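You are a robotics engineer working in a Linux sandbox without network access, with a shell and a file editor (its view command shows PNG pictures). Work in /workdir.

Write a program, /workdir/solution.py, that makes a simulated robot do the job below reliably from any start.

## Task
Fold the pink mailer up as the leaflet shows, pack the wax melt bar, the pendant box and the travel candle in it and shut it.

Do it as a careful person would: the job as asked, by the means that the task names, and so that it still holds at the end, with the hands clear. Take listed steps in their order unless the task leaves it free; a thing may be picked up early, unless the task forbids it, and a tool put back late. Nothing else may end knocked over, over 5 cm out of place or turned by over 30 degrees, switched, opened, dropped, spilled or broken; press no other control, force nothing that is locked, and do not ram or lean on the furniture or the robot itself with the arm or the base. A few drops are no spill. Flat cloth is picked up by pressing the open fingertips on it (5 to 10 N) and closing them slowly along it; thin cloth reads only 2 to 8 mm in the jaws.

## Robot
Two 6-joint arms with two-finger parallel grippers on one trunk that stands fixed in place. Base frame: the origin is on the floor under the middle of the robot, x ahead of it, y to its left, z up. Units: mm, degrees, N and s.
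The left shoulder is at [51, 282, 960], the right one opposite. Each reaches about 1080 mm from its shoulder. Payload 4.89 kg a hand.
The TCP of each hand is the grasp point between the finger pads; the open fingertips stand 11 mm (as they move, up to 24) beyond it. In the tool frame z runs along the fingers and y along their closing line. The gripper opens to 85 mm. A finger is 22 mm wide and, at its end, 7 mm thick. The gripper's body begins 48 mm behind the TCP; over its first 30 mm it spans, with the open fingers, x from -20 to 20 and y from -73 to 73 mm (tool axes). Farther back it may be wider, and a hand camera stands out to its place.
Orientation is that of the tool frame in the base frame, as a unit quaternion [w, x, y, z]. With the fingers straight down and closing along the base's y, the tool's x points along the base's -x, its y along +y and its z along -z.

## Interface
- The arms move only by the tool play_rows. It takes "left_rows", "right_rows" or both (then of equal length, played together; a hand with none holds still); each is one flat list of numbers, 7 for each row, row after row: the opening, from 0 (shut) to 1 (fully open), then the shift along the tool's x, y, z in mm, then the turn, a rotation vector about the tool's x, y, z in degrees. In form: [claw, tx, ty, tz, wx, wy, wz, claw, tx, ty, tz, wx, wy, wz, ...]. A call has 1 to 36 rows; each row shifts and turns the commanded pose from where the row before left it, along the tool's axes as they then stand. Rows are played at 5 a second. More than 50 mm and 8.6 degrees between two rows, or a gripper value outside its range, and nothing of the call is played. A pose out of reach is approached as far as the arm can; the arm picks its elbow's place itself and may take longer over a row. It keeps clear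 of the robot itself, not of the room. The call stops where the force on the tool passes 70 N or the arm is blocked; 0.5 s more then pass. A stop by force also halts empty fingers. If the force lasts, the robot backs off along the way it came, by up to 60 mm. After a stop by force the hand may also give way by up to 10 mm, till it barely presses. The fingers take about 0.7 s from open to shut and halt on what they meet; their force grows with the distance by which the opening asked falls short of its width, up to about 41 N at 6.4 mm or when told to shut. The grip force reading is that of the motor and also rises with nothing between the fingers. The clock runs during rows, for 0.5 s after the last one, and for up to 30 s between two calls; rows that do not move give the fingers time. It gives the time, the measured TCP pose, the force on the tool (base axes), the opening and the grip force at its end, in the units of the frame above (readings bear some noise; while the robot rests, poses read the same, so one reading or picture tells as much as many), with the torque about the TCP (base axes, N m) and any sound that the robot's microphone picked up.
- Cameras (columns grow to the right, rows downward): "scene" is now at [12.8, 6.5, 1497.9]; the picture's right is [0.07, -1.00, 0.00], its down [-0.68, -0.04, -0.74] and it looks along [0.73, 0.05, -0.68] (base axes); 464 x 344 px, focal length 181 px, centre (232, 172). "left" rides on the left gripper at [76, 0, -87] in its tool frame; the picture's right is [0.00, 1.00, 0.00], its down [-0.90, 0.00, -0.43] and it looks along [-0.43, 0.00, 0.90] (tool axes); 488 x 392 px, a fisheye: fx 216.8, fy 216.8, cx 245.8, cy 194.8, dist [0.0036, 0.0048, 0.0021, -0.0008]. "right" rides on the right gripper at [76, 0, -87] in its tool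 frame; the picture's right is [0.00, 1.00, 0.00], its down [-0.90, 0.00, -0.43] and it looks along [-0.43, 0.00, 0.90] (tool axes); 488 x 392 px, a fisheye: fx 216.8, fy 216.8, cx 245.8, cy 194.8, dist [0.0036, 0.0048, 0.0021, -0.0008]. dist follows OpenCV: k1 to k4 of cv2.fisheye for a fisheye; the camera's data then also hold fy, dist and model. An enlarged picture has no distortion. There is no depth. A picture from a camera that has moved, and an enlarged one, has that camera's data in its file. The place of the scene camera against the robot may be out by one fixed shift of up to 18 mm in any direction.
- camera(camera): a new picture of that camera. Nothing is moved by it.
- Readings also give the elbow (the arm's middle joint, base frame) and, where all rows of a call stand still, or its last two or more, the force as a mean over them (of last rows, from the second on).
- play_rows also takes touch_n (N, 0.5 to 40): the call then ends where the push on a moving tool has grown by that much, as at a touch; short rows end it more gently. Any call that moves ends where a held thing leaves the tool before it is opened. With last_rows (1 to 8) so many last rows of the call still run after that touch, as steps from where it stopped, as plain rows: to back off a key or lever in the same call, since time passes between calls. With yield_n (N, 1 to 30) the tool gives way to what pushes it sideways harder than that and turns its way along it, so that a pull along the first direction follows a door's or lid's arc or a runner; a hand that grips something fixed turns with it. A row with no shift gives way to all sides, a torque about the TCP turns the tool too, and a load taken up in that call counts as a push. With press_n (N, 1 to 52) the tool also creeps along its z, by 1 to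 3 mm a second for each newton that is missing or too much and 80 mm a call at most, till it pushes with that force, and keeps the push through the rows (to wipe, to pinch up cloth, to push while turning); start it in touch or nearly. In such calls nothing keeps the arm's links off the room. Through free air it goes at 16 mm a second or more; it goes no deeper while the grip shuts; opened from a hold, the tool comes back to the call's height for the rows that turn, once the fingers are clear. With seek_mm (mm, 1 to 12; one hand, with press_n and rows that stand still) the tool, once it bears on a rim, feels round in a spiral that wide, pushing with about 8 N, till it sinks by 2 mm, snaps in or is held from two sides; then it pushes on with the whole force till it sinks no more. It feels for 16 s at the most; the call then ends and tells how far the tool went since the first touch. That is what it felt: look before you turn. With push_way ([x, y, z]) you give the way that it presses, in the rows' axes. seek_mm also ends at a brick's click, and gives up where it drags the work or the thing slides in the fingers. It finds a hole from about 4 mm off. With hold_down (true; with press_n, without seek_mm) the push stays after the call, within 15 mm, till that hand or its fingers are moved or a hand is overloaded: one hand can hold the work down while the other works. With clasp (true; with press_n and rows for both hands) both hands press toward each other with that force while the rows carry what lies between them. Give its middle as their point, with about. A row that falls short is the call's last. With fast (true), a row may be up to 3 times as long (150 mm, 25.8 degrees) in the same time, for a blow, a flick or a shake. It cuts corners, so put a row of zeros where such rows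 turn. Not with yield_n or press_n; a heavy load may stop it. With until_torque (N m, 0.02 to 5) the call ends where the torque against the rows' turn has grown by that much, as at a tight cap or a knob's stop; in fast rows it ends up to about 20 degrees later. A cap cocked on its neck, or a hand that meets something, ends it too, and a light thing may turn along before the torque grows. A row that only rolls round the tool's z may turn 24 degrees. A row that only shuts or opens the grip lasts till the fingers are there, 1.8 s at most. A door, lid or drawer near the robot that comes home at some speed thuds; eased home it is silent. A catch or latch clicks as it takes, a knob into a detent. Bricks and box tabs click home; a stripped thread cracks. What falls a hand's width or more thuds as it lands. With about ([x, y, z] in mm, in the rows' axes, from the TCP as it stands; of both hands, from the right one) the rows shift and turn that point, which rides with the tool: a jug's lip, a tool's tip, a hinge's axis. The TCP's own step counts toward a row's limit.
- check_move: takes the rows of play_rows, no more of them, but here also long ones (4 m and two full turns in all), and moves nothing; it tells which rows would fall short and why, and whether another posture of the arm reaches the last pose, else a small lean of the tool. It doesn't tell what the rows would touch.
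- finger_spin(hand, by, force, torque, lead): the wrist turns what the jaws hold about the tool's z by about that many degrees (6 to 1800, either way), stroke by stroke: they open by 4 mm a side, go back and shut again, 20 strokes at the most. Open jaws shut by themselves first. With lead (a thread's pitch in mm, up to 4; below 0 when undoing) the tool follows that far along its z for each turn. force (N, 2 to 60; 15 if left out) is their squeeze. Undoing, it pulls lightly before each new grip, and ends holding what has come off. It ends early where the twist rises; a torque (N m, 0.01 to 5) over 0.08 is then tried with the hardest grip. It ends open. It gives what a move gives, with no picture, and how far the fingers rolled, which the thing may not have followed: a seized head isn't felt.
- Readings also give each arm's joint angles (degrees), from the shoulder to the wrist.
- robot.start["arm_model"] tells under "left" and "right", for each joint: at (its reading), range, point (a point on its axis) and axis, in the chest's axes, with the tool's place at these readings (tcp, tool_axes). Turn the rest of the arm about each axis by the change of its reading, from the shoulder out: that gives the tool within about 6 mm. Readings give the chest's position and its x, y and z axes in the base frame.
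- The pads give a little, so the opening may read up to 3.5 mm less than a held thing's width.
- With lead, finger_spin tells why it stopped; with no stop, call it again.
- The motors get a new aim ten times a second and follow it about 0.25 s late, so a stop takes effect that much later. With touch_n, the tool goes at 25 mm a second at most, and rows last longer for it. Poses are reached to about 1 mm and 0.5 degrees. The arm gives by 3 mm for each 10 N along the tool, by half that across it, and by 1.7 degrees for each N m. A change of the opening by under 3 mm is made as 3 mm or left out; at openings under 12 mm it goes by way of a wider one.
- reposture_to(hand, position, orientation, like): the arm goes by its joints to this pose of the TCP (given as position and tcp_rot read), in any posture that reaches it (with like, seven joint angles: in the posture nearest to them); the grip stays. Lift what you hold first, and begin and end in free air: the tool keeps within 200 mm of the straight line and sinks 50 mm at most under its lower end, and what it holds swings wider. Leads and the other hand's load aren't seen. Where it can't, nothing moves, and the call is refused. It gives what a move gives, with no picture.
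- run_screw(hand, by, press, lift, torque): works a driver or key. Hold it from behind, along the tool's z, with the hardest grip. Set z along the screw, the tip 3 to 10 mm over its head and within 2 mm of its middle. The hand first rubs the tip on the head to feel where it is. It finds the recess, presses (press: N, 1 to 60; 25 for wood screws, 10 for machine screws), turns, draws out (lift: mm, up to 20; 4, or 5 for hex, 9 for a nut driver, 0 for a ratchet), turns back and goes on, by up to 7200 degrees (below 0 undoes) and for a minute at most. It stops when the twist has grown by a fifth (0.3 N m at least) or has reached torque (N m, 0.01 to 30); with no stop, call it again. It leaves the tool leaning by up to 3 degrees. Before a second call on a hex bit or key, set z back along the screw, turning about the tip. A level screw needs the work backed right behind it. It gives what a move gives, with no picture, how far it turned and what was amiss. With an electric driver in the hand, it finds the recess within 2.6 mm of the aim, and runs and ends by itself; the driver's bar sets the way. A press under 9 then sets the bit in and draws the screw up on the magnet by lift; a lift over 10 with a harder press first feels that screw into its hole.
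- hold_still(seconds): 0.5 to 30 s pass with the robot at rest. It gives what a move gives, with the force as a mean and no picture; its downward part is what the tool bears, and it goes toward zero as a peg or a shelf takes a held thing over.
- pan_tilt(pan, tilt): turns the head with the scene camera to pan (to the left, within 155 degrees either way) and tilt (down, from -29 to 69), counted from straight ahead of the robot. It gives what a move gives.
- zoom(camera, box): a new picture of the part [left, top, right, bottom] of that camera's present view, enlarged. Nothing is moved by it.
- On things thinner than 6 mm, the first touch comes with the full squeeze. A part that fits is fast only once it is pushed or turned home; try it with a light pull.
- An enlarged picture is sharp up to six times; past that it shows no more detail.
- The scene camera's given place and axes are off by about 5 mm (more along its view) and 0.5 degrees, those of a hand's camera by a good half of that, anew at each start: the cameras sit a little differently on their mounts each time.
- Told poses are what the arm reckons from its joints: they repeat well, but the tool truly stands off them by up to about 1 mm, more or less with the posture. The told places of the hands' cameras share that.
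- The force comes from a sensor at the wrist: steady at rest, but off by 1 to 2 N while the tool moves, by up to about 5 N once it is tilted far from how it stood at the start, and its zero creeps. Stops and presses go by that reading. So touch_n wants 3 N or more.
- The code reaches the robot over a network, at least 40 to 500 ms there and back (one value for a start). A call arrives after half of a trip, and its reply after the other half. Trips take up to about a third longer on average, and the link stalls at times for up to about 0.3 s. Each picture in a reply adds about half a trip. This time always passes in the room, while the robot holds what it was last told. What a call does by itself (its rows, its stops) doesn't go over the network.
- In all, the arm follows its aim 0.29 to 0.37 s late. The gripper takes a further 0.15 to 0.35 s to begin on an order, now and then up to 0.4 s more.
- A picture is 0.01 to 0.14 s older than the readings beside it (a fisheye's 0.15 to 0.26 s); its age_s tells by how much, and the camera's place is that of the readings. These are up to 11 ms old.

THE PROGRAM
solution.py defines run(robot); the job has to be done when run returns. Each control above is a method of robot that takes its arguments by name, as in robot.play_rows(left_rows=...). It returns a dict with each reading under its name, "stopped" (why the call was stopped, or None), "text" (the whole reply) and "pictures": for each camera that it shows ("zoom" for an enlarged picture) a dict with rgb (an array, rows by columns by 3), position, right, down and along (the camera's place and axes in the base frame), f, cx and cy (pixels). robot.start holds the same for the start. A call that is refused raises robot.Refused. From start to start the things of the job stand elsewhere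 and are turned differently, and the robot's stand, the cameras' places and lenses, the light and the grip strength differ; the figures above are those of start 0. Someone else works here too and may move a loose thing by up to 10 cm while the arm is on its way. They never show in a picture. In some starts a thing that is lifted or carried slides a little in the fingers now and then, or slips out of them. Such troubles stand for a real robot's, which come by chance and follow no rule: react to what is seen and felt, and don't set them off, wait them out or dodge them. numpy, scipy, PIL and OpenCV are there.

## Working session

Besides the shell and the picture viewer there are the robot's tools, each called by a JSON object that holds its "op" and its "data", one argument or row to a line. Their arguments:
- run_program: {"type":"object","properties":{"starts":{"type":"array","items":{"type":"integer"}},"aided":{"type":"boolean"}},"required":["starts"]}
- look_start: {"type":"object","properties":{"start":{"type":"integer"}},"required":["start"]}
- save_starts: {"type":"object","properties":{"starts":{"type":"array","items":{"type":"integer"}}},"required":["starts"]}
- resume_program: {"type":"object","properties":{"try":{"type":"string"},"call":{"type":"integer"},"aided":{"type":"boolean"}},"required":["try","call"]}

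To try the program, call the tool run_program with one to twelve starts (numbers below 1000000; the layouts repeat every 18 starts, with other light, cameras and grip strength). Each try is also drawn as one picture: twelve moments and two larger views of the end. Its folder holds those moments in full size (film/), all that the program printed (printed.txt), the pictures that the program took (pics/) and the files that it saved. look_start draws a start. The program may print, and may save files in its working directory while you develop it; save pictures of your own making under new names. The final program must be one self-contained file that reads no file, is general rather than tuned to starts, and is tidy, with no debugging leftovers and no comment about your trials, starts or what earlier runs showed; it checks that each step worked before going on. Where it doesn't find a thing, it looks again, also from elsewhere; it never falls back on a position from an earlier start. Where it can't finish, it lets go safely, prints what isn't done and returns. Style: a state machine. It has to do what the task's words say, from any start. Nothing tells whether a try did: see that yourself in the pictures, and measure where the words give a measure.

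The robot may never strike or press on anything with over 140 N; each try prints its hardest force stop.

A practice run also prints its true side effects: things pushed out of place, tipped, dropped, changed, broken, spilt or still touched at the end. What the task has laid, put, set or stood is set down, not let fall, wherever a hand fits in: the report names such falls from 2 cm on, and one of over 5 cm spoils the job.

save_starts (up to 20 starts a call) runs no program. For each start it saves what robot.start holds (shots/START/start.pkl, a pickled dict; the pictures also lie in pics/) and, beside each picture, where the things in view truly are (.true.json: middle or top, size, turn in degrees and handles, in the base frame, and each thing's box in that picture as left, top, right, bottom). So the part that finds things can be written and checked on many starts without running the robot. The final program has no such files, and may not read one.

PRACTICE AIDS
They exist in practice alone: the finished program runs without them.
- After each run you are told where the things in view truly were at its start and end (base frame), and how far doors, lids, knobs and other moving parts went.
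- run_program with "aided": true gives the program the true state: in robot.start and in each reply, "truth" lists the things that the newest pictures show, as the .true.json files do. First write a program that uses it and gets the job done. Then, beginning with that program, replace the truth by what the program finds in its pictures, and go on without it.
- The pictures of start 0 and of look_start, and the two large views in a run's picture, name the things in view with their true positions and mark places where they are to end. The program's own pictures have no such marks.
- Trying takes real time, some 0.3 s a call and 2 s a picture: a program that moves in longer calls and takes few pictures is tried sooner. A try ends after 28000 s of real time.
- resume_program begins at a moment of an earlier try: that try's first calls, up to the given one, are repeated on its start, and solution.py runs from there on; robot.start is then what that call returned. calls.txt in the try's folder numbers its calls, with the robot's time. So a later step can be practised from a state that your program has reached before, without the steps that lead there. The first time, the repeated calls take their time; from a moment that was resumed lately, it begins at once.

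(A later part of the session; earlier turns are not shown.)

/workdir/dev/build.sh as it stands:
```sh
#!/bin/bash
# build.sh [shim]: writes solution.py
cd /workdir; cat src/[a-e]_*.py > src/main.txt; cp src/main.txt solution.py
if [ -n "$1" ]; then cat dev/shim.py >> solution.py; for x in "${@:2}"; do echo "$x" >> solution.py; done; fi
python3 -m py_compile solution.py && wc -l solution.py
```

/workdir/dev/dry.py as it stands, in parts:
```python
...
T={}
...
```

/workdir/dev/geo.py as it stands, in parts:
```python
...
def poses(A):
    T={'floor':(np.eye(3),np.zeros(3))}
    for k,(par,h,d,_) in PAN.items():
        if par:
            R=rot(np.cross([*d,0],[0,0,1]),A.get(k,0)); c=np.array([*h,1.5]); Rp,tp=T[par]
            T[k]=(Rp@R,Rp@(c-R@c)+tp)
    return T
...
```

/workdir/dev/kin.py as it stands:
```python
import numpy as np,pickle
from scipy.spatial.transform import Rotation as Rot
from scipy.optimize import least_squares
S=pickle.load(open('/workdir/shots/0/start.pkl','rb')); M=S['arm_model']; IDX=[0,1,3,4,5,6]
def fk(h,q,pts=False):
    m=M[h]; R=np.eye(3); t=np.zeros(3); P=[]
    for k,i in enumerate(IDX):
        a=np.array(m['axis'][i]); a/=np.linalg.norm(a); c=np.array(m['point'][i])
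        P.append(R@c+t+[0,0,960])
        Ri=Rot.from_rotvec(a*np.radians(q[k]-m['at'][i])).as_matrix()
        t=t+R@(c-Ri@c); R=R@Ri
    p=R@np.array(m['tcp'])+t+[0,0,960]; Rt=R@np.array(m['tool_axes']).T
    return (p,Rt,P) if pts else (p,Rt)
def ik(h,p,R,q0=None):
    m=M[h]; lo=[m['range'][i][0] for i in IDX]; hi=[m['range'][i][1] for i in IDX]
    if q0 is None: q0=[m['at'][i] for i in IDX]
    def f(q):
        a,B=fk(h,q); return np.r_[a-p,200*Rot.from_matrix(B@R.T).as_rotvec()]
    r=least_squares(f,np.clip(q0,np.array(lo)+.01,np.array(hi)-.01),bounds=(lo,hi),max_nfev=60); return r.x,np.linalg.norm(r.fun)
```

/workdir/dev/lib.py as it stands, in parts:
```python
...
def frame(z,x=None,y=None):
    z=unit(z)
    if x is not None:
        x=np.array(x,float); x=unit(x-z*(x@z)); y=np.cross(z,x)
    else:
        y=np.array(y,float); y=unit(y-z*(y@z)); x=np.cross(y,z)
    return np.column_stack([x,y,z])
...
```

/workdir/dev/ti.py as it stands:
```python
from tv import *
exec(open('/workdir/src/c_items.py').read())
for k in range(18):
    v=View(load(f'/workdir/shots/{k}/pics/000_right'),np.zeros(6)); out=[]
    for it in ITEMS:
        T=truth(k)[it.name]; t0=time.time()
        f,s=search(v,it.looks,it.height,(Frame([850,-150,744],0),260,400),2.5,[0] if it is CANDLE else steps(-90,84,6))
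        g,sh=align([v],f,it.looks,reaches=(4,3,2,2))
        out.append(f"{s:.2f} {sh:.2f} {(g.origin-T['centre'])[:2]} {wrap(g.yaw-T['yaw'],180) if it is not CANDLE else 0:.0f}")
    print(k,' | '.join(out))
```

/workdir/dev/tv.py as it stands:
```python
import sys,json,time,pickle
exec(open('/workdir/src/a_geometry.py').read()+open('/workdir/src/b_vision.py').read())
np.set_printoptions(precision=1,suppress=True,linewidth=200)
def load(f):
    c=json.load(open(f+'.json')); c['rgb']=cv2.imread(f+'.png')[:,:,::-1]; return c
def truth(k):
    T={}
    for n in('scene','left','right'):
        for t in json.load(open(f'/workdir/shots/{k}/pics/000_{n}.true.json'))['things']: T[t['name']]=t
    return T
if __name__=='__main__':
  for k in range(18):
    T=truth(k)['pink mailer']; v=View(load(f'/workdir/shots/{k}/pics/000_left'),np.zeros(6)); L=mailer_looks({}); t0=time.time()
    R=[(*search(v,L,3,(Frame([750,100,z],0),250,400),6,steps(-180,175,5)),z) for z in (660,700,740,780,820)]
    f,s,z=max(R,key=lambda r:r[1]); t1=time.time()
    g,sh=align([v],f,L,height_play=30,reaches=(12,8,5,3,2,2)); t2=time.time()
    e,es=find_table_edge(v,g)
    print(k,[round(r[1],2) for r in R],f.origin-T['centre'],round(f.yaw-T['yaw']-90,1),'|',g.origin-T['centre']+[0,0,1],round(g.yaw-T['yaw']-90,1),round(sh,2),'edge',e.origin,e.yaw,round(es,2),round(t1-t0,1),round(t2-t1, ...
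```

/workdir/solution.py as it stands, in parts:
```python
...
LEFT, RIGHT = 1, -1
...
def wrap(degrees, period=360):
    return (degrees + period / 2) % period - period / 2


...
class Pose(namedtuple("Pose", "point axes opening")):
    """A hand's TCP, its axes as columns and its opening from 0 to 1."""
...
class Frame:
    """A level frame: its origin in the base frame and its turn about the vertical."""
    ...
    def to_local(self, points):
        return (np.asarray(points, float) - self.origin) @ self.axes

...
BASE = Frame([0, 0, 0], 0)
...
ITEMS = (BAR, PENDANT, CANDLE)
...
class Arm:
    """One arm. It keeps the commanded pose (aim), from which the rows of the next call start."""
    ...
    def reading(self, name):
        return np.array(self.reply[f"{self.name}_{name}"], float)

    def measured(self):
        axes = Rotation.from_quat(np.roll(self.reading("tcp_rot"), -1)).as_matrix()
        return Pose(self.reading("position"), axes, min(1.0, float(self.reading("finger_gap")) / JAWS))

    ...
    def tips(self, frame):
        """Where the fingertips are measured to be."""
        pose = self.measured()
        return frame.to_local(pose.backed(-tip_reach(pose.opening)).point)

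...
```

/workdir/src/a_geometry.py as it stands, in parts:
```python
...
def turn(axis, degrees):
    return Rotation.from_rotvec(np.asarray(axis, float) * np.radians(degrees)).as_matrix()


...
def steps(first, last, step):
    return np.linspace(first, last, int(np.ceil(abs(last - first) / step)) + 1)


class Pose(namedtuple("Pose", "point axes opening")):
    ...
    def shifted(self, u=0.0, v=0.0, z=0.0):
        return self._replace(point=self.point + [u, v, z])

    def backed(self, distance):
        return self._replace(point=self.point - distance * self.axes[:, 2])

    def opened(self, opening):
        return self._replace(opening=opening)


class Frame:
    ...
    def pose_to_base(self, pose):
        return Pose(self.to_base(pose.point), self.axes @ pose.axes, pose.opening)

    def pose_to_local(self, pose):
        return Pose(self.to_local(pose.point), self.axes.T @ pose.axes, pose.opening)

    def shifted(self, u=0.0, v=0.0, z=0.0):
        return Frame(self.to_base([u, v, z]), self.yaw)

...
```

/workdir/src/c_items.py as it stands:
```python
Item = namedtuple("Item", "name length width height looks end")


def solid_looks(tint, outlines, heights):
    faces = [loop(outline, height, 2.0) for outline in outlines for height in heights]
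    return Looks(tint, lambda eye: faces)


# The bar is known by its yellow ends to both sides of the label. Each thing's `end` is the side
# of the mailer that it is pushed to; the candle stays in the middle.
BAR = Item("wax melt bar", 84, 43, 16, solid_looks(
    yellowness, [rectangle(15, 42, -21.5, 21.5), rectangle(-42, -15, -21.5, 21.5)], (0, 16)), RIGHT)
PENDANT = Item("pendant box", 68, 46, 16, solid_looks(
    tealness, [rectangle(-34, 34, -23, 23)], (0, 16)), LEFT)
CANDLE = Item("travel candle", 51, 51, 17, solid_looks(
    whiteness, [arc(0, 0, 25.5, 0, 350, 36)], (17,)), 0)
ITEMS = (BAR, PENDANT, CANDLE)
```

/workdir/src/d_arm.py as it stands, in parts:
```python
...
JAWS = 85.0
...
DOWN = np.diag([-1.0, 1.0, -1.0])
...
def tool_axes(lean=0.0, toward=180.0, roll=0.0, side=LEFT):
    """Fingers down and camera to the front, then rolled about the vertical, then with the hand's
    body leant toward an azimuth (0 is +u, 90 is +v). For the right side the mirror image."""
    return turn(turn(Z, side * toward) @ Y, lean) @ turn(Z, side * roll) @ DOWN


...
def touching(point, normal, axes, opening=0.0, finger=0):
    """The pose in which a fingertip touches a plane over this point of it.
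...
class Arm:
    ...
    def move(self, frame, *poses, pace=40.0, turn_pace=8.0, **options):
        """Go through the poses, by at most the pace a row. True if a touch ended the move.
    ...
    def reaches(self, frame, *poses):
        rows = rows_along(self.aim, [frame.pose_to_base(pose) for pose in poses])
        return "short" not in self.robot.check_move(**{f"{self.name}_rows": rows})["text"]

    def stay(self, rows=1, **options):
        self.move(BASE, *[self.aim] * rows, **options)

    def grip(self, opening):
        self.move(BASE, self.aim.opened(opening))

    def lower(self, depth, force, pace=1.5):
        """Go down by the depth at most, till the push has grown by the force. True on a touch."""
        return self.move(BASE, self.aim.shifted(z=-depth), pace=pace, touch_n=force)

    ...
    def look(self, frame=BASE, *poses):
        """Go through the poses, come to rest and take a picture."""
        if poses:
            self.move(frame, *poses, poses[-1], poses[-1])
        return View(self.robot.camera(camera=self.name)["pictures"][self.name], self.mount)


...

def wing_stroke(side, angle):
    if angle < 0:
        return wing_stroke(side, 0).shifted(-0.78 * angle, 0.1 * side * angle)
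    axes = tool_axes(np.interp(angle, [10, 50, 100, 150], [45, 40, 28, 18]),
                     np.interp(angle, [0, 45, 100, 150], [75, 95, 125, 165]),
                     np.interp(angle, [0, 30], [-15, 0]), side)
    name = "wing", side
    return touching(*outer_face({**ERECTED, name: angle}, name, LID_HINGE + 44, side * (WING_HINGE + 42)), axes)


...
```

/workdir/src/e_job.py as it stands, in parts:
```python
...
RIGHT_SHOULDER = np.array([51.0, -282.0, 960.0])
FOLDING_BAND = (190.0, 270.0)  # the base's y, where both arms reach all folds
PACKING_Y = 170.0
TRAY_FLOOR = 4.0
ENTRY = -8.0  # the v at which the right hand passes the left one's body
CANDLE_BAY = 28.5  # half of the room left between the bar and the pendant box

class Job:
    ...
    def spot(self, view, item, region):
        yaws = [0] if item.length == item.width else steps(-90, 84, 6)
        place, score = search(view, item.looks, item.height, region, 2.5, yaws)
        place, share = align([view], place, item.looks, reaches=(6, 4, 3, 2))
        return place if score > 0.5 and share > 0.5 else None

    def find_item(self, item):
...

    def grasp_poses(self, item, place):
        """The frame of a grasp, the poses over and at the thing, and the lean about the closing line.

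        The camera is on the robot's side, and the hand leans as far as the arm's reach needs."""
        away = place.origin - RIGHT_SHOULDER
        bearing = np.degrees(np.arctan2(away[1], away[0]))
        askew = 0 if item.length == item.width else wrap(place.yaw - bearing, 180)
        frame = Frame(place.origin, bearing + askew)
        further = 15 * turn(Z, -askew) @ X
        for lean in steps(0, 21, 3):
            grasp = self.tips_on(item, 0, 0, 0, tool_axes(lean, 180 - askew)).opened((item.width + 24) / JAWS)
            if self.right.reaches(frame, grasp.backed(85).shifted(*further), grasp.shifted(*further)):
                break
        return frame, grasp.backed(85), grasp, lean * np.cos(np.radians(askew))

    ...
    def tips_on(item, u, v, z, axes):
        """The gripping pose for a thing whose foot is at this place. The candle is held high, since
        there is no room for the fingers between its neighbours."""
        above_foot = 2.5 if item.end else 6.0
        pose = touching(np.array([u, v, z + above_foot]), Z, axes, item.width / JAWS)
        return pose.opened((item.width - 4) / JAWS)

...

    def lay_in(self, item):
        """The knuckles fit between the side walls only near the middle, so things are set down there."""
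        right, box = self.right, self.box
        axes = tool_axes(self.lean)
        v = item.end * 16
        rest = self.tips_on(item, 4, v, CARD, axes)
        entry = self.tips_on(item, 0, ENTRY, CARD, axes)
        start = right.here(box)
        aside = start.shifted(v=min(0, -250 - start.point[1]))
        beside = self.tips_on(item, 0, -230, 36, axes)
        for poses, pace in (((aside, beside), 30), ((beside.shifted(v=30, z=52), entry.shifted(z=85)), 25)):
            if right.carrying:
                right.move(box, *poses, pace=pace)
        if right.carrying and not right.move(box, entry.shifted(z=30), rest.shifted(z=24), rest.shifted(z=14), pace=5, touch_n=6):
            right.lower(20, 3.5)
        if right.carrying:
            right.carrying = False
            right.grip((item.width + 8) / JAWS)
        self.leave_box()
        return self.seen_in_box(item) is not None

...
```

```bash
cd /workdir; df -h . | tail -1; sed -i 's/FOLDING_BAND = (190.0, 270.0)/FOLDING_BAND = (150.0, 270.0)/' src/e_job.py
cat > dev/shim.py <<'E'


# ======== dev shim ========
import pickle, time, json
np.set_printoptions(precision=1, suppress=True, linewidth=200)
OPT = {}
SH = {'left front ear':'LFE','right front ear':'RFE','left back ear':'LBE','right back ear':'RBE','front wall':'F','back wall':'B','left outer wall':'LO','right outer wall':'RO','left wall top':'LT','right wall top':'RT','left inner wall':'LI','right inner wall':'RI','lid':'lid','left lid wing':'LW','right lid wing':'RW','tuck flap':'T'}
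class Spy:
    def __init__(s, robot):
        s.robot = robot; s.start = robot.start; s.Refused = robot.Refused; s.n = 0; s.T = {}; s.now = {}; s.job = None; s.state = ''; s.log = open('log.txt', 'w'); s.clock = 0; s.note(robot.start)
    def note(s, r):
        s.now = {t['name'].replace('pink mailer ', ''): t for t in r.get('truth', [])}; s.T.update(s.now); s.clock = r.get('clock', s.clock)
    def angles(s): return ' '.join(f"{v}={s.T[k]['now']:.0f}{'' if k in s.now else '?'}" for k, v in SH.items() if k in s.T and abs(s.T[k]['now']) > 1.5)
    def box(s):
        m = s.T.get('pink mailer')
        return Frame([*m['centre'][:2], 740], m['yaw'] + 90) if m else None
    def boxerr(s):
        b = s.box()
        if b is None or s.job.box is None: return ''
        m = s.T['pink mailer']
        return f"box {b.origin[:2]} {b.yaw:.0f} z{m['centre'][2]:.0f} t{m['tilt']} err {b.to_local(s.job.box.origin)} {wrap(s.job.box.yaw - b.yaw):.1f}"
    def items(s):
        b = s.box()
        return ' '.join(f"{i.name.split()[1]}{b.to_local(s.T[i.name]['centre']).round()}{wrap(s.T[i.name]['yaw'] - b.yaw, 180):.0f}t{s.T[i.name]['tilt']}" for i in ITEMS if i.name in s.T and b)
    def __getattr__(s, name):
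        def call(**kw):
            t0 = time.time(); r = getattr(s.robot, name)(**kw); s.n += 1; s.note(r)
            extra = [l for l in r.get('text', '').split('\n') if l.strip() and not l.startswith(('left_', 'right_', 'clock', 'chest', 'head', 'taken', 'truth', 'left joints', 'right joints')) and 'of its own' not in l]
            h = 'left' if 'left_rows' in kw else 'right' if 'right_rows' in kw else None; d = ''
            if name == 'play_rows':
                a = s.job.arms[LEFT if h == 'left' else RIGHT]; old = a.reply; a.reply = r
                d = f"{h[0]} {len(kw[h + '_rows']) // 7}r tips{a.tips(s.job.box or BASE)} F{a.reading('contact_force')} gap {a.reading('finger_gap'):.1f} grip {a.reading('grip_force'):.0f} " + ' '.join(f'{k}={v}' for k, v in kw.items() if k.endswith('_n')); a.reply = old
            if name == 'camera':
                p = dict(r['pictures'][kw['camera']]); p['rgb'] = cv2.imencode('.png', p['rgb'])[1]; j = s.job
                pickle.dump(dict(pic=p, cam=kw['camera'], state=s.state, T=s.T, seen=list(s.now), box=j.box and (j.box.origin, j.box.yaw), folds=j.folds, mounts=[j.left.mount, j.right.mount], aims=[tuple(j.left.aim), tuple(j.right.aim)]), open(f'v{s.n:03d}.pkl', 'wb'))
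            packing = any(i.name in s.state for i in ITEMS)
            print(f"  {s.n} {s.clock:.0f}s {name} {d} | {s.items() if packing else s.angles()}", *(l[:200] for l in extra), file=s.log, flush=True)
            return r
        return call
_run, _init, _play, _align, _search = run, Job.__init__, Arm.play, align, search
def run(robot):
    global STATES, align, search
    spy = Spy(robot); t0 = time.time()
    def init(job, r):
        _init(job, r); spy.job = job
        if 'resume' in OPT:
            d = pickle.load(open(OPT['resume'], 'rb')); spy.n = d['n']
            for k, v in d['frames'].items(): setattr(job, k, Frame(*v))
            for k, v in d['plain'].items(): setattr(job, k, v)
            for a, (aim, mount, carrying) in zip((job.left, job.right), d['arms']): a.aim = Pose(*aim); a.mount[:] = mount; a.carrying = carrying
        if 'setup' in OPT: OPT['setup'](job)
    def play(arm, poses, options):
        stop = _play(arm, poses, options); d = arm.measured().point - poses[-1].point
        if not stop and 'press_n' not in options and np.linalg.norm(d) > 4 and np.linalg.norm(arm.reading('contact_force')) < 8: print('   SHORT', d, file=spy.log)
        return stop
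    def align(views, frame, looks, *a, **k):
        f, sh = _align(views, frame, looks, *a, **k); print(f'   align {f.origin} {f.yaw:.1f} moved {f.origin - frame.origin} share {sh:.2f}', file=spy.log); return f, sh
    def search(*a):
        f, sc = _search(*a)
        if spy.state != 'find the blank': print(f'   search {f.origin} {f.yaw:.0f} score {sc:.2f}', file=spy.log)
        return f, sc
    Job.__init__ = init; Arm.play = play
    def wrapped(state):
        def action(job, *a):
            spy.state = state.name; print(f'== {state.name} (after call {spy.n})', file=spy.log)
            pickle.dump(dict(n=spy.n, frames={k: (v.origin, v.yaw) for k, v in vars(job).items() if isinstance(v, Frame)}, plain={k: v for k, v in vars(job).items() if isinstance(v, (int, float, str, list, type(None))) or k == 'folds'}, arms=[(tuple(x.aim), x.mount, x.carrying) for x in (job.left, job.right)]), open(f's{spy.n:03d}.pkl', 'wb'))
            ok = state.action(job, *a); packing = any(i.name in state.name for i in ITEMS)
            print(f"=> {state.name}: {ok} {spy.clock:.0f}s real {time.time() - t0:.0f} {spy.items() if packing else spy.angles()} {spy.boxerr()}", file=spy.log, flush=True)
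            return ok
        return state._replace(action=action)
    names = [s.name for s in STATES]
    STATES = [wrapped(s) for s in STATES[names.index(OPT.get('first', names[0])):names.index(OPT.get('last', names[-1])) + 1] if not any(w in s.name for w in OPT.get('skip', ()))]
    _run(spy)
    print(spy.angles(), spy.items())
E
python3 dev/dry.py 11
dev/build.sh shim "def setup(job): job.box=Frame([690,199.8,740],-1); job.folds={**ERECTED}; job.left.aim=job.left.aim.opened(.6); job.right.aim=job.right.aim.opened(.3); job.right.move(job.box,parked(RIGHT))" "OPT.update(setup=setup,first='take the wax melt bar',last='lay the travel candle in')"
```

```text
/dev/vda        252G  1.7G   80G   3% /
fold the back wall True 118 
     left jump 17.0 call 31 [752. 385. 859.] [-18.  58.  47.  58.  62. -52.]
  lean 0.0 0
  lean 0.0 0
  lean 0.0 0
layout 11 time 727.0000000000002 calls 219 pics 34 wrist y [-515.  739.]
1215 solution.py
```

{"op": "resume_program", "data": {
  "try": "035",
  "call": 125,
  "aided": true
}}

```text
refused: try: one of 025_start0, 026_start0, 027_start0, 028_start0, 029_start0, 030_start0, 031_start0, 032_start0, 033_start0, 034_start0, 035_start0, 036_start0
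```

{"op": "resume_program", "data": {
  "try": "035_start0",
  "call": 125,
  "aided": true
}}

```text
start 0: the program ran to its end; ended at 459 s after 97 calls; force stops 0; side effects: order mailer left side is still touched; order mailer left roll is still touched; picture: runs/037_start0/film.png
truly, at the start (base frame, mm): pink mailer middle [772.0, 156.0, 741.0], turned -88.0 degrees; wax melt bar middle [1012.0, -197.0, 752.0], turned -73.0 degrees; pink mailer inside top [776.0, 156.0, 743.0], turned -88.0 degrees; pendant box middle [929.0, -217.0, 752.0], turned -80.0 degrees; travel candle middle [847.0, -237.0, 752.0], turned -70.0 degrees; pink mailer left front ear middle [681.0, 266.0, 741.0], turned to -0.0 degrees (shut 90.0, open 0.0); pink mailer front wall middle [685.0, 153.0, 741.0], turned to 0.0 degrees (shut 90.0, open 0.0); pink mailer left outer wall middle [767.0, 284.0, 741.0], turned to -0.0 degrees (shut 90.0, open 0.0); pink mailer left wall top middle [765.0, 321.0, 741.0], turned to 0.0 degrees (shut 90.0, open 0.0); pink mailer left inner wall middle [764.0, 358.0, 741.0], turned to 0.0 degrees (shut 90.0, open 0.0); pink mailer right front ear middle [691.0, 39.0, 741.0], turned to -0.0 degrees (shut 90.0, open 0.0); pink mailer left back ear middle [854.0, 274.0, 741.0], turned to 0.0 degrees (shut 90.0, open 0.0); pink mailer back wall middle [860.0, 160.0, 741.0], turned to -0.0 degrees (shut 90.0, open 0.0); pink mailer right outer wall middle [778.0, 29.0, 741.0], turned to -0.0 degrees (shut 90.0, open 0.0); pink mailer right wall top middle [779.0, -8.0, 741.0], turned to 0.0 degrees (shut 90.0, open 0.0)
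truly, at the end (base frame, mm): pink mailer middle [691.0, 199.0, 742.0], turned -91.0 degrees; wax melt bar middle [1023.0, -194.0, 752.0], turned -77.0 degrees; pink mailer inside top [695.0, 199.0, 743.0], turned -91.0 degrees; pendant box middle [930.0, -217.0, 752.0], turned -80.0 degrees; travel candle middle [847.0, -237.0, 752.0], turned -70.0 degrees; pink mailer left wall top middle [694.0, 289.0, 810.0], turned to 88.7 degrees (shut 90.0, open 0.0); pink mailer left outer wall middle [694.0, 293.0, 776.0], turned to 89.6 degrees (shut 90.0, open 0.0); pink mailer left inner wall middle [694.0, 286.0, 776.0], turned to 90.6 degrees (shut 90.0, open 0.0); pink mailer left lid wing middle [761.0, 305.0, 860.0], turned to 0.0 degrees (shut 90.0, open 0.0); pink mailer front wall middle [638.0, 201.0, 775.0], turned to 90.1 degrees (shut 90.0, open 0.0); pink mailer back wall middle [746.0, 198.0, 776.0], turned to 89.4 degrees (shut 90.0, open 0.0); pink mailer lid middle [758.0, 198.0, 861.0], turned to -12.7 degrees (shut 90.0, open 0.0); pink mailer tuck flap middle [777.0, 197.0, 941.0], turned to -0.1 degrees (shut 90.0, open 0.0); pink mailer right wall top middle [689.0, 109.0, 810.0], turned to 89.3 degrees (shut 90.0, open 0.0); pink mailer right inner wall middle [689.0, 113.0, 776.0], turned to 90.1 degrees (shut 90.0, open 0.0); pink mailer right outer wall middle [689.0, 106.0, 776.0], turned to 89.6 degrees (shut 90.0, open 0.0)
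truly, parts that move: pink mailer left front ear turns from 90 (shut) to 0 (open) degrees: -0 at the start, -0 to 89.5 on the way, 89.5 at the end; pink mailer front wall turns from 90 (shut) to 0 (open) degrees: 0 at the start, 0 to 90.1 on the way, 90.1 at the end; pink mailer left outer wall turns from 90 (shut) to 0 (open) degrees: -0 at the start, -0 to 89.6 on the way, 89.6 at the end; pink mailer left wall top turns from 90 (shut) to 0 (open) degrees: 0 at the start, 0 to 88.7 on the way, 88.7 at the end; pink mailer left inner wall turns from 90 (shut) to 0 (open) degrees: 0 at the start, 0 to 90.7 on the way, 90.6 at the end; pink mailer right front ear turns from 90 (shut) to 0 (open) degrees: -0 at the start, -0 to -0 on the way, -0 at the end; pink mailer left back ear turns from 90 (shut) to 0 (open) degrees: 0 at the start, 0 to 89.5 on the way, 89.5 at the end; pink mailer back wall turns from 90 (shut) to 0 (open) degrees: -0 at the start, -0 to 89.4 on the way, 89.4 at the end
Did not manage to take the wax melt bar (try 1).
Did not manage to take the wax melt bar (try 2).
Did not manage to take the wax melt bar (try 3).
Did not manage to take the wax melt bar (try 4).
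Not done: take the wax melt bar; lay the wax melt bar in; push the wax melt bar aside; take the pendant box; lay the pendant box in; push the pendant box aside; take the travel candle; lay the travel candle in.
LFE=90? LBE=90? F=90 B=89 LO=90 RO=90? LT=89 RT=89 LI=91 RI=90 lid=-13 melt[ 339. -387.   12.]-76t0 box[ 246. -412.   12.]-79t0 candle[ 164. -433.   12.]-69t0
```

```bash
cd /workdir; cut -c1-330 runs/037*/log.txt | head -50
```

```text
  1 366s play_rows r 12r tips[ -10.  -199.9  200.2] F[-0.8 -1.1 -0.4] gap 0.0 grip 33  | F=90 B=89 LO=90 RO=90? LT=89 RT=89 LI=91 RI=90 lid=-13
== take the wax melt bar (after call 1)
  2 369s play_rows r 7r tips[  69.9 -350.1  229.9] F[-0.5 -0.3  0.2] gap 84.7 grip 0  | melt[ 329. -390.   12.]-72t0 box[ 246. -412.   12.]-79t0 candle[ 165. -433.   12.]-69t0
  3 369s camera  | melt[ 329. -390.   12.]-72t0 box[ 246. -412.   12.]-79t0 candle[ 165. -433.   12.]-69t0
   search [1000.6 -198.2  744. ] -73 score 0.58
   align [1014.7 -195.1  744. ] -73.2 moved [14.1  3.1  0. ] share 0.64
  4 369s check_move  | melt[ 329. -390.   12.]-72t0 box[ 246. -412.   12.]-79t0 candle[ 165. -433.   12.]-69t0 right hand would fall short: row 1, 2 (row 1: joint 3 at its end (1 is at the shoulder); short by 104.0 mm and 24.0 degrees; no clear posture reaches the last pose from here)
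  5 369s check_move  | melt[ 329. -390.   12.]-72t0 box[ 246. -412.   12.]-79t0 candle[ 165. -433.   12.]-69t0 right hand would fall short: row 1, 2 (row 1: joint 3 at its end (1 is at the shoulder); short by 85.0 mm and 20.0 degrees; no clear posture reaches the last pose from here)
  6 369s check_move  | melt[ 329. -390.   12.]-72t0 box[ 246. -412.   12.]-79t0 candle[ 165. -433.   12.]-69t0 right hand would fall short: row 1, 2 (row 1: joint 3 at its end (1 is at the shoulder); short by 63.0 mm and 15.0 degrees; no clear posture reaches the last pose from here)
  7 369s check_move  | melt[ 328. -390.   12.]-72t0 box[ 245. -412.   12.]-79t0 candle[ 164. -433.   12.]-69t0 right hand would fall short: row 1, 2 (row 1: joint 3 at its end (1 is at the shoulder); short by 37.0 mm and 9.0 degrees; no clear posture reaches the last pose from here; it does with the tool turne
  8 369s check_move  | melt[ 328. -390.   12.]-72t0 box[ 245. -412.   12.]-79t0 candle[ 164. -433.   12.]-69t0 right hand would fall short: row 1, 2 (row 1: joint 3 at its end (1 is at the shoulder); short by 10.0 mm and 2.0 degrees; no clear posture reaches the last pose from here; it does with the tool turne
  9 369s check_move  | melt[ 328. -390.   12.]-72t0 box[ 245. -412.   12.]-79t0 candle[ 164. -433.   12.]-69t0 right hand would fall short: row 2 (row 2: joint 3 at its end (1 is at the shoulder); short by 11.0 mm and 0.0 degrees; no clear posture reaches the last pose from here; it does with the tool turned b
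  10 369s check_move  | melt[ 328. -390.   12.]-72t0 box[ 245. -412.   12.]-79t0 candle[ 164. -433.   12.]-69t0 every row is in reach
  11 375s play_rows r 12r tips[ 303.9 -391.9  101.2] F[ 0.  -1.7  0.1] gap 67.0 grip 0  | melt[ 328. -390.   12.]-72t0 box[ 245. -412.   12.]-79t0 candle[ 164. -433.   12.]-69t0
  12 375s camera  | melt[ 328. -390.   12.]-72t0 box[ 245. -412.   12.]-79t0 candle[ 164. -433.   12.]-69t0
   search [1009.9 -196.6  744. ] -73 score 0.79
   align [1011.8 -196.7  744. ] -73.6 moved [ 1.8 -0.2  0. ] share 0.72
  13 375s check_move  | melt[ 328. -390.   12.]-72t0 box[ 245. -412.   12.]-79t0 candle[ 164. -433.   12.]-69t0 right hand would fall short: row 1, 2 (row 1: joint 3 at its end (1 is at the shoulder); short by 30.0 mm and 11.0 degrees; no clear posture reaches the last pose from here)
  14 375s check_move  | melt[ 328. -390.   12.]-72t0 box[ 245. -412.   12.]-79t0 candle[ 164. -433.   12.]-69t0 right hand would fall short: row 1, 2 (row 1: the arm is stretched; short by 24.0 mm and 9.0 degrees; no clear posture reaches the last pose from here)
  15 375s check_move  | melt[ 328. -390.   12.]-72t0 box[ 245. -412.   12.]-79t0 candle[ 164. -433.   12.]-69t0 right hand would fall short: row 1, 2 (row 1: joint 3 at its end (1 is at the shoulder); short by 17.0 mm and 6.0 degrees; no clear posture reaches the last pose from here; it does with the tool turne
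  16 375s check_move  | melt[ 328. -390.   12.]-72t0 box[ 245. -412.   12.]-79t0 candle[ 164. -433.   12.]-69t0 right hand would fall short: row 1, 2 (row 1: joint 3 at its end (1 is at the shoulder); short by 10.0 mm and 3.0 degrees; no clear posture reaches the last pose from here; it does with the tool turne
  17 375s check_move  | melt[ 328. -390.   12.]-72t0 box[ 245. -412.   12.]-79t0 candle[ 164. -433.   12.]-69t0 right hand would fall short: row 1, 2 (row 1: the arm is stretched; short by 5.0 mm and 1.0 degrees; no clear posture reaches the last pose from here; it does with the tool turned by [8.0, -29.0, 1.0]
  18 375s check_move  | melt[ 328. -390.   12.]-72t0 box[ 245. -412.   12.]-79t0 candle[ 164. -433.   12.]-69t0 every row is in reach
  19 379s play_rows r 3r tips[ 319.9 -391.4   48.7] F[-0.3 -1.5 -0.4] gap 67.0 grip 0  | melt[ 328. -390.   12.]-72t0 box[ 245. -412.   12.]-79t0 candle[ 164. -433.   12.]-69t0
  20 382s play_rows r 8r tips[ 327.2 -390.3   18.7] F[ 0.1 -1.7  0.2] gap 67.0 grip 0 touch_n=6 | melt[ 328. -390.   12.]-72t0 box[ 245. -412.   12.]-79t0 candle[ 164. -433.   12.]-69t0
  21 383s play_rows r 1r tips[ 330.1 -389.8   16.6] F[-2.  -1.6  4.3] gap 37.4 grip 2  | melt[ 332. -389.   12.]-73t0 box[ 245. -412.   12.]-79t0 candle[ 164. -433.   12.]-69t0
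  22 385s play_rows r 2r tips[ 330.3 -389.8   16.6] F[-1.5 -1.5  4.5] gap 37.4 grip 2  | melt[ 332. -389.   12.]-73t0 box[ 245. -412.   12.]-79t0 candle[ 164. -433.   12.]-69t0
  23 387s play_rows r 1r tips[ 328.7 -390.2   22.2] F[-0.2 -1.1 -0.4] gap 67.3 grip 0  | melt[ 333. -389.   12.]-73t0 box[ 245. -412.   12.]-79t0 candle[ 164. -433.   12.]-69t0
  24 390s play_rows r 6r tips[ 307.4 -393.   198.6] F[-0.4 -1.6 -0.2] gap 67.3 grip 0  | melt[ 333. -389.   12.]-73t0 box[ 245. -412.   12.]-79t0 candle[ 164. -433.   12.]-69t0
=> take the wax melt bar: False 390s real 59 melt[ 333. -389.   12.]-73t0 box[ 245. -412.   12.]-79t0 candle[ 164. -433.   12.]-69t0 box [691. 199.] -1 z742 t0 err [-1.   0.8  0. ] 0.0
== take the wax melt bar (after call 24)
  25 393s play_rows r 12r tips[  69.5 -350.6  230.3] F[-0.1  0.   0.1] gap 85.1 grip 0  | melt[ 333. -389.   12.]-73t0 box[ 245. -412.   12.]-79t0 candle[ 164. -433.   12.]-69t0
  26 393s camera  | melt[ 333. -389.   12.]-73t0 box[ 245. -412.   12.]-79t0 candle[ 164. -433.   12.]-69t0
   search [1005.6 -195.8  744. ] -73 score 0.59
   align [1019.6 -193.8  744. ] -73.5 moved [13.9  2.   0. ] share 0.57
  27 393s check_move  | melt[ 333. -389.   12.]-73t0 box[ 245. -412.   12.]-79t0 candle[ 164. -433.   12.]-69t0 right hand would fall short: row 1, 2 (row 1: joint 3 at its end (1 is at the shoulder); short by 110.0 mm and 25.0 degrees; no clear posture reaches the last pose from here)
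  28 393s check_move  | melt[ 333. -389.   12.]-73t0 box[ 245. -412.   12.]-79t0 candle[ 164. -433.   12.]-69t0 right hand would fall short: row 1, 2 (row 1: joint 3 at its end (1 is at the shoulder); short by 91.0 mm and 21.0 degrees; no clear posture reaches the last pose from here)
  29 393s check_move  | melt[ 333. -389.   12.]-73t0 box[ 245. -412.   12.]-79t0 candle[ 164. -433.   12.]-69t0 right hand would fall short: row 1, 2 (row 1: joint 3 at its end (1 is at the shoulder); short by 68.0 mm and 16.0 degrees; no clear posture reaches the last pose from here)
  30 393s check_move  | melt[ 333. -389.   12.]-73t0 box[ 245. -412.   12.]-79t0 candle[ 164. -433.   12.]-69t0 right hand would fall short: row 1, 2 (row 1: joint 3 at its end (1 is at the shoulder); short by 45.0 mm and 11.0 degrees; no clear posture reaches the last pose from here; it does with the tool turn
  31 393s check_move  | melt[ 333. -389.   12.]-73t0 box[ 245. -412.   12.]-79t0 candle[ 164. -433.   12.]-69t0 right hand would fall short: row 1, 2 (row 1: joint 3 at its end (1 is at the shoulder); short by 18.0 mm and 4.0 degrees; no clear posture reaches the last pose from here; it does with the tool turne
  32 393s check_move  | melt[ 333. -389.   12.]-73t0 box[ 245. -412.   12.]-79t0 candle[ 164. -433.   12.]-69t0 right hand would fall short: row 2 (row 2: joint 3 at its end (1 is at the shoulder); short by 41.0 mm and 0.0 degrees; no clear posture reaches the last pose from here; it does with the tool turned b
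  33 393s check_move  | melt[ 333. -389.   12.]-73t0 box[ 245. -412.   12.]-79t0 candle[ 164. -433.   12.]-69t0 every row is in reach
  34 399s play_rows r 12r tips[ 308.3 -391.2  101.1] F[-0.5 -1.8  0.1] gap 67.3 grip 0  | melt[ 333. -389.   12.]-73t0 box[ 245. -412.   12.]-79t0 candle[ 164. -433.   12.]-69t0
  35 399s camera  | melt[ 333. -389.   12.]-73t0 box[ 245. -412.   12.]-79t0 candle[ 164. -433.   12.]-69t0
   search [1014.8 -195.2  744. ] -74 score 0.81
   align [1016.6 -195.6  744. ] -74.5 moved [ 1.8 -0.4  0. ] share 0.71
  36 399s check_move  | melt[ 333. -389.   12.]-73t0 box[ 245. -412.   12.]-79t0 candle[ 164. -433.   12.]-69t0 right hand would fall short: row 1, 2 (row 1: joint 3 at its end (1 is at the shoulder); short by 31.0 mm and 12.0 degrees; no clear posture reaches the last pose from here)
  37 399s check_move  | melt[ 333. -389.   12.]-73t0 box[ 245. -412.   12.]-79t0 candle[ 164. -433.   12.]-69t0 right hand would fall short: row 1, 2 (row 1: the arm is stretched; short by 26.0 mm and 9.0 degrees; no clear posture reaches the last pose from here)
  38 399s check_move  | melt[ 333. -389.   12.]-73t0 box[ 245. -412.   12.]-79t0 candle[ 164. -433.   12.]-69t0 right hand would fall short: row 1, 2 (row 1: joint 3 at its end (1 is at the shoulder); short by 19.0 mm and 6.0 degrees; no clear posture reaches the last pose from here)
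  39 399s check_move  | melt[ 333. -389.   12.]-73t0 box[ 245. -412.   12.]-79t0 candle[ 164. -433.   12.]-69t0 right hand would fall short: row 1, 2 (row 1: joint 3 at its end (1 is at the shoulder); short by 12.0 mm and 4.0 degrees; no clear posture reaches the last pose from here; it does with the tool turne
```

```bash
cd /workdir; cat > dev/reach.py <<'E'
from tv import *
import kin
exec(open('/workdir/src/c_items.py').read()+open('/workdir/src/d_arm.py').read())
print(kin.M['right']['range'])
for k in (0,10,15,5):
    t=truth(k)['wax melt bar']; f=Frame([*t['centre'][:2],744],t['yaw']); print(k,t['centre'],t['yaw'])
    for al in (-45,-30,-20,-10,0,10,20,30,45):
        row=[]
        for be in (0,3,6,9,12):
            p=f.pose_to_base(touching(np.array([0,0,2.]),Z,turn(Y,al)@turn(X,be)@DOWN,43/85)); q0=np.array([10,40,40,60,90,10+t['yaw']*-1])
            from scipy.optimize import least_squares
            q,e=kin.ik('right',p.point,p.axes,q0)
            # shortfall along x
            s=0
            while e>.3 and s<90: s+=3; q,e=kin.ik('right',p.point-[s,0,0],p.axes,q0)
            row.append(f'{-s:4d}' if s else f'q{q[2]:3.0f}')
        print('  alpha',al,*row)
E
python3 dev/reach.py
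```

```text
[[-170.0, 170.0], [-95.0, 112.0], [0.0, 0.0], [2.0, 164.0], [-66.0, 273.0], [-170.0, 170.0], [-175.0, 175.0]]
0 [1012.0, -197.0, 752.0] -73.0
  alpha -45  -63  -48  -36  -21   -9
  alpha -30  -57  -42  -27  -15 q  2
  alpha -20  -54  -39  -27  -12 q  9
  alpha -10  -54  -39  -24  -12 q  9
  alpha 0  -54  -42  -27  -12 q  6
  alpha 10  -60  -45  -30  -18   -3
  alpha 20  -66  -51  -36  -21   -9
  alpha 30  -72  -57  -45  -30  -15
  alpha 45  -90  -72  -57  -42  -30
10 [986.0, -119.0, 752.0] -78.0
  alpha -45  -90  -84  -66  -51  -36
  alpha -30  -81  -63  -48  -33  -21
  alpha -20  -69  -54  -39  -24   -9
  alpha -10  -60  -45  -30  -15   -3
  alpha 0  -51  -39  -24   -9 q 13
  alpha 10  -48  -33  -18   -6 q 17
  alpha 20  -45  -30  -18   -3 q 19
  alpha 30  -45  -30  -15   -3 q 20
  alpha 45  -48  -33  -18   -6 q 17
15 [973.0, -240.0, 752.0] -87.0
  alpha -45  -57  -39  -24   -9 q 12
  alpha -30  -36  -21   -6 q 16 q 26
  alpha -20  -24   -9 q 13 q 24 q 32
  alpha -10  -15 q  5 q 22 q 30 q 36
  alpha 0   -6 q 17 q 27 q 34 q 40
  alpha 10 q  2 q 21 q 30 q 37 q 42
  alpha 20 q 11 q 24 q 32 q 38 q 44
  alpha 30 q 12 q 25 q 33 q 39 q 44
  alpha 45 q  8 q 23 q 32 q 38 q 44
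5 [922.0, -84.0, 752.0] -66.0
  alpha -45  -12 q 12 q 24 q 31 q 37
  alpha -30   -3 q 19 q 28 q 35 q 40
  alpha -20 q  4 q 22 q 30 q 36 q 42
  alpha -10 q  6 q 22 q 31 q 37 q 42
  alpha 0 q  2 q 21 q 30 q 37 q 42
  alpha 10   -6 q 19 q 28 q 35 q 41
  alpha 20  -12 q 13 q 25 q 33 q 39
  alpha 30  -18   -3 q 20 q 29 q 36
  alpha 45  -33  -18   -3 q 21 q 30
```

```bash
cd /workdir; python3 - <<'E'
p='src/e_job.py'; s=open(p).read()
a=s.index("    def grasp_poses(self, item, place):"); b=s.index("    def lay_in(self, item):")
s=s[:a]+'''    def plan_grasp(self, item, place):
        """A frame at the thing and the open hand's pose with a fingertip at its foot's height.

        The camera is on the robot's side, and the hand leans no more than the arm's reach needs."""
        away = place.origin - RIGHT_SHOULDER
        bearing = np.degrees(np.arctan2(away[1], away[0]))
        askew = 0 if item.length == item.width else wrap(place.yaw - bearing, 180)
        frame = Frame(place.origin, bearing + askew)
        further = 3 * turn(Z, -askew) @ X
        for lean in steps(0, 30, 1.5):
            around = touching(np.zeros(3), Z, tool_axes(lean, 180 - askew), (item.width + 24) / JAWS)
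            if self.right.reaches(frame, around.backed(HOVER).shifted(*further), around.shifted(*further)):
                break
        self.lean = lean * np.cos(np.radians(askew))
        return frame, around

    def take(self, item):
        right = self.right
        place = self.find_item(item)
        for _ in range(3):
            if place is None:
                return False
            frame, around = self.plan_grasp(item, place)
            place = self.spot(right.look(frame, around.backed(HOVER)), item, (frame, 130, 130))
            if place and np.linalg.norm(place.origin - frame.origin) < 15:
                break
        else:
            return False
        frame, around = self.plan_grasp(item, place)
        right.move(frame, around.backed(35), pace=20)
        if not right.move(frame, around.backed(5), pace=4, touch_n=6):
            right.lower(13, 3.5, pace=1.2)
            foot = frame.pose_to_local(right.measured()).point[2] - around.point[2]
            grasp = gripping(item, 0, 0, np.clip(foot, -TRAY_FLOOR - 2, 2), around.axes)
            right.move(frame, grasp.opened(around.opening))
            right.grip(grasp.opening)
            right.stay(2)
            right.carrying = bool(right.reading("grip_force") > 12)
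        if right.carrying:
            right.move(BASE, right.aim.backed(34), pace=10)
        if not right.carrying:
            right.grip(around.opening)
            right.move(frame, around.backed(HOVER))
        return right.carrying

'''+s[b:]
s=s.replace("self.tips_on(","gripping(").replace("TRAY_FLOOR = 4.0\n","TRAY_FLOOR = 4.0\nHOVER = 90.0\n")
s=s.replace("rest.shifted(z=24), rest.shifted(z=14), pace=5","rest.shifted(z=24), rest.shifted(z=16), pace=5").replace("right.lower(20, 3.5)","right.lower(22, 3.5)")
open(p,'w').write(s)
p='src/d_arm.py'; s=open(p).read()
s=s.replace('''def wing_stroke(side, angle):''','''def gripping(item, u, v, z, axes):
    """A light grip on a thing whose foot is at this place. The candle is held high, since there is
    no room for the fingers between its neighbours."""
    above_foot = 0.8 if item.end else 6.0
    pose = touching(np.array([u, v, z + above_foot]), Z, axes, item.width / JAWS)
    return pose.opened((item.width - 4) / JAWS)


def wing_stroke(side, angle):''')
open(p,'w').write(s)
p='dev/shim.py'; s=open(p).read()
s=s.replace("""            packing = any(i.name in s.state for i in ITEMS)
""","""            packing = any(i.name in s.state for i in ITEMS)
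            if name == 'check_move' and 'short' in r['text']: return r
""")
open(p,'w').write(s)
E
dev/build.sh shim "def setup(job): job.box=Frame([690,199.8,740],-1); job.folds={**ERECTED}; job.left.aim=job.left.aim.opened(.6); job.right.aim=job.right.aim.opened(.3); job.right.move(job.box,parked(RIGHT))" "OPT.update(setup=setup,first='take the wax melt bar',last='lay the travel candle in')"
```

```text
1221 solution.py
```

{"op": "resume_program", "data": {
  "try": "035_start0",
  "call": 125,
  "aided": true
}}

```text
start 0: the program ran to its end; ended at 546 s after 101 calls; force stops 0; side effects: order mailer left side is still touched; order mailer left roll is still touched; picture: runs/038_start0/film.png
truly, at the start (base frame, mm): pink mailer middle [772.0, 156.0, 741.0], turned -88.0 degrees; wax melt bar middle [1012.0, -197.0, 752.0], turned -73.0 degrees; pink mailer inside top [776.0, 156.0, 743.0], turned -88.0 degrees; pendant box middle [929.0, -217.0, 752.0], turned -80.0 degrees; travel candle middle [847.0, -237.0, 752.0], turned -70.0 degrees; pink mailer left front ear middle [681.0, 266.0, 741.0], turned to -0.0 degrees (shut 90.0, open 0.0); pink mailer front wall middle [685.0, 153.0, 741.0], turned to 0.0 degrees (shut 90.0, open 0.0); pink mailer left outer wall middle [767.0, 284.0, 741.0], turned to -0.0 degrees (shut 90.0, open 0.0); pink mailer left wall top middle [765.0, 321.0, 741.0], turned to 0.0 degrees (shut 90.0, open 0.0); pink mailer left inner wall middle [764.0, 358.0, 741.0], turned to 0.0 degrees (shut 90.0, open 0.0); pink mailer right front ear middle [691.0, 39.0, 741.0], turned to -0.0 degrees (shut 90.0, open 0.0); pink mailer left back ear middle [854.0, 274.0, 741.0], turned to 0.0 degrees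 (shut 90.0, open 0.0); pink mailer back wall middle [860.0, 160.0, 741.0], turned to -0.0 degrees (shut 90.0, open 0.0); pink mailer right outer wall middle [778.0, 29.0, 741.0], turned to -0.0 degrees (shut 90.0, open 0.0); pink mailer right wall top middle [779.0, -8.0, 741.0], turned to 0.0 degrees (shut 90.0, open 0.0)
truly, at the end (base frame, mm): pink mailer middle [692.0, 199.0, 741.0], turned -91.0 degrees; wax melt bar middle [695.0, 149.0, 751.0], turned -2.0 degrees; pink mailer inside top [696.0, 199.0, 743.0], turned -91.0 degrees; pendant box middle [695.0, 248.0, 751.0], turned -2.0 degrees; travel candle middle [693.0, 198.0, 751.0], turned -76.0 degrees; pink mailer left wall top middle [694.0, 289.0, 810.0], turned to 88.8 degrees (shut 90.0, open 0.0); pink mailer left outer wall middle [694.0, 292.0, 776.0], turned to 90.0 degrees (shut 90.0, open 0.0); pink mailer left inner wall middle [694.0, 285.0, 776.0], turned to 90.6 degrees (shut 90.0, open 0.0); pink mailer left back ear middle [724.0, 288.0, 774.0], turned to 89.6 degrees (shut 90.0, open 0.0); pink mailer left lid wing middle [761.0, 305.0, 860.0], turned to 0.0 degrees (shut 90.0, open 0.0); pink mailer front wall middle [638.0, 200.0, 775.0], turned to 90.1 degrees (shut 90.0, open 0.0); pink mailer back wall middle [746.0, 198.0, 776.0], turned to 89.5 degrees (shut 90.0, open 0.0); pink mailer lid middle [758.0, 198.0, 861.0], turned to -12.7 degrees (shut 90.0, open 0.0); pink mailer tuck flap middle [777.0, 197.0, 941.0], turned to -0.1 degrees (shut 90.0, open 0.0); pink mailer right lid wing middle [756.0, 90.0, 860.0], turned to 0.0 degrees (shut 90.0, open 0.0); pink mailer right wall top middle [689.0, 109.0, 810.0], turned to 89.3 degrees (shut 90.0, open 0.0)
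truly, parts that move: pink mailer left front ear turns from 90 (shut) to 0 (open) degrees: -0 at the start, -0 to 89.5 on the way, 89.5 at the end; pink mailer front wall turns from 90 (shut) to 0 (open) degrees: 0 at the start, 0 to 90.1 on the way, 90.1 at the end; pink mailer left outer wall turns from 90 (shut) to 0 (open) degrees: -0 at the start, -0 to 90 on the way, 90 at the end; pink mailer left wall top turns from 90 (shut) to 0 (open) degrees: 0 at the start, 0 to 88.8 on the way, 88.8 at the end; pink mailer left inner wall turns from 90 (shut) to 0 (open) degrees: 0 at the start, 0 to 90.7 on the way, 90.6 at the end; pink mailer right front ear turns from 90 (shut) to 0 (open) degrees: -0 at the start, -0 to 89.5 on the way, 89.5 at the end; pink mailer left back ear turns from 90 (shut) to 0 (open) degrees: 0 at the start, 0 to 89.6 on the way, 89.6 at the end; pink mailer back wall turns from 90 (shut) to 0 (open) degrees: -0 at the start, -0 to 89.5 on the way, 89.5 at the end
The mailer is folded, packed and shut.
LFE=90? RFE=90? LBE=90 RBE=90? F=90 B=90 LO=90 RO=90? LT=89 RT=89 LI=91 RI=90? lid=-13 melt[  4. -50.  11.]-1t0 box[ 2. 49. 11.]-1t0 candle[ 1. -1. 11.]-75t0
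```

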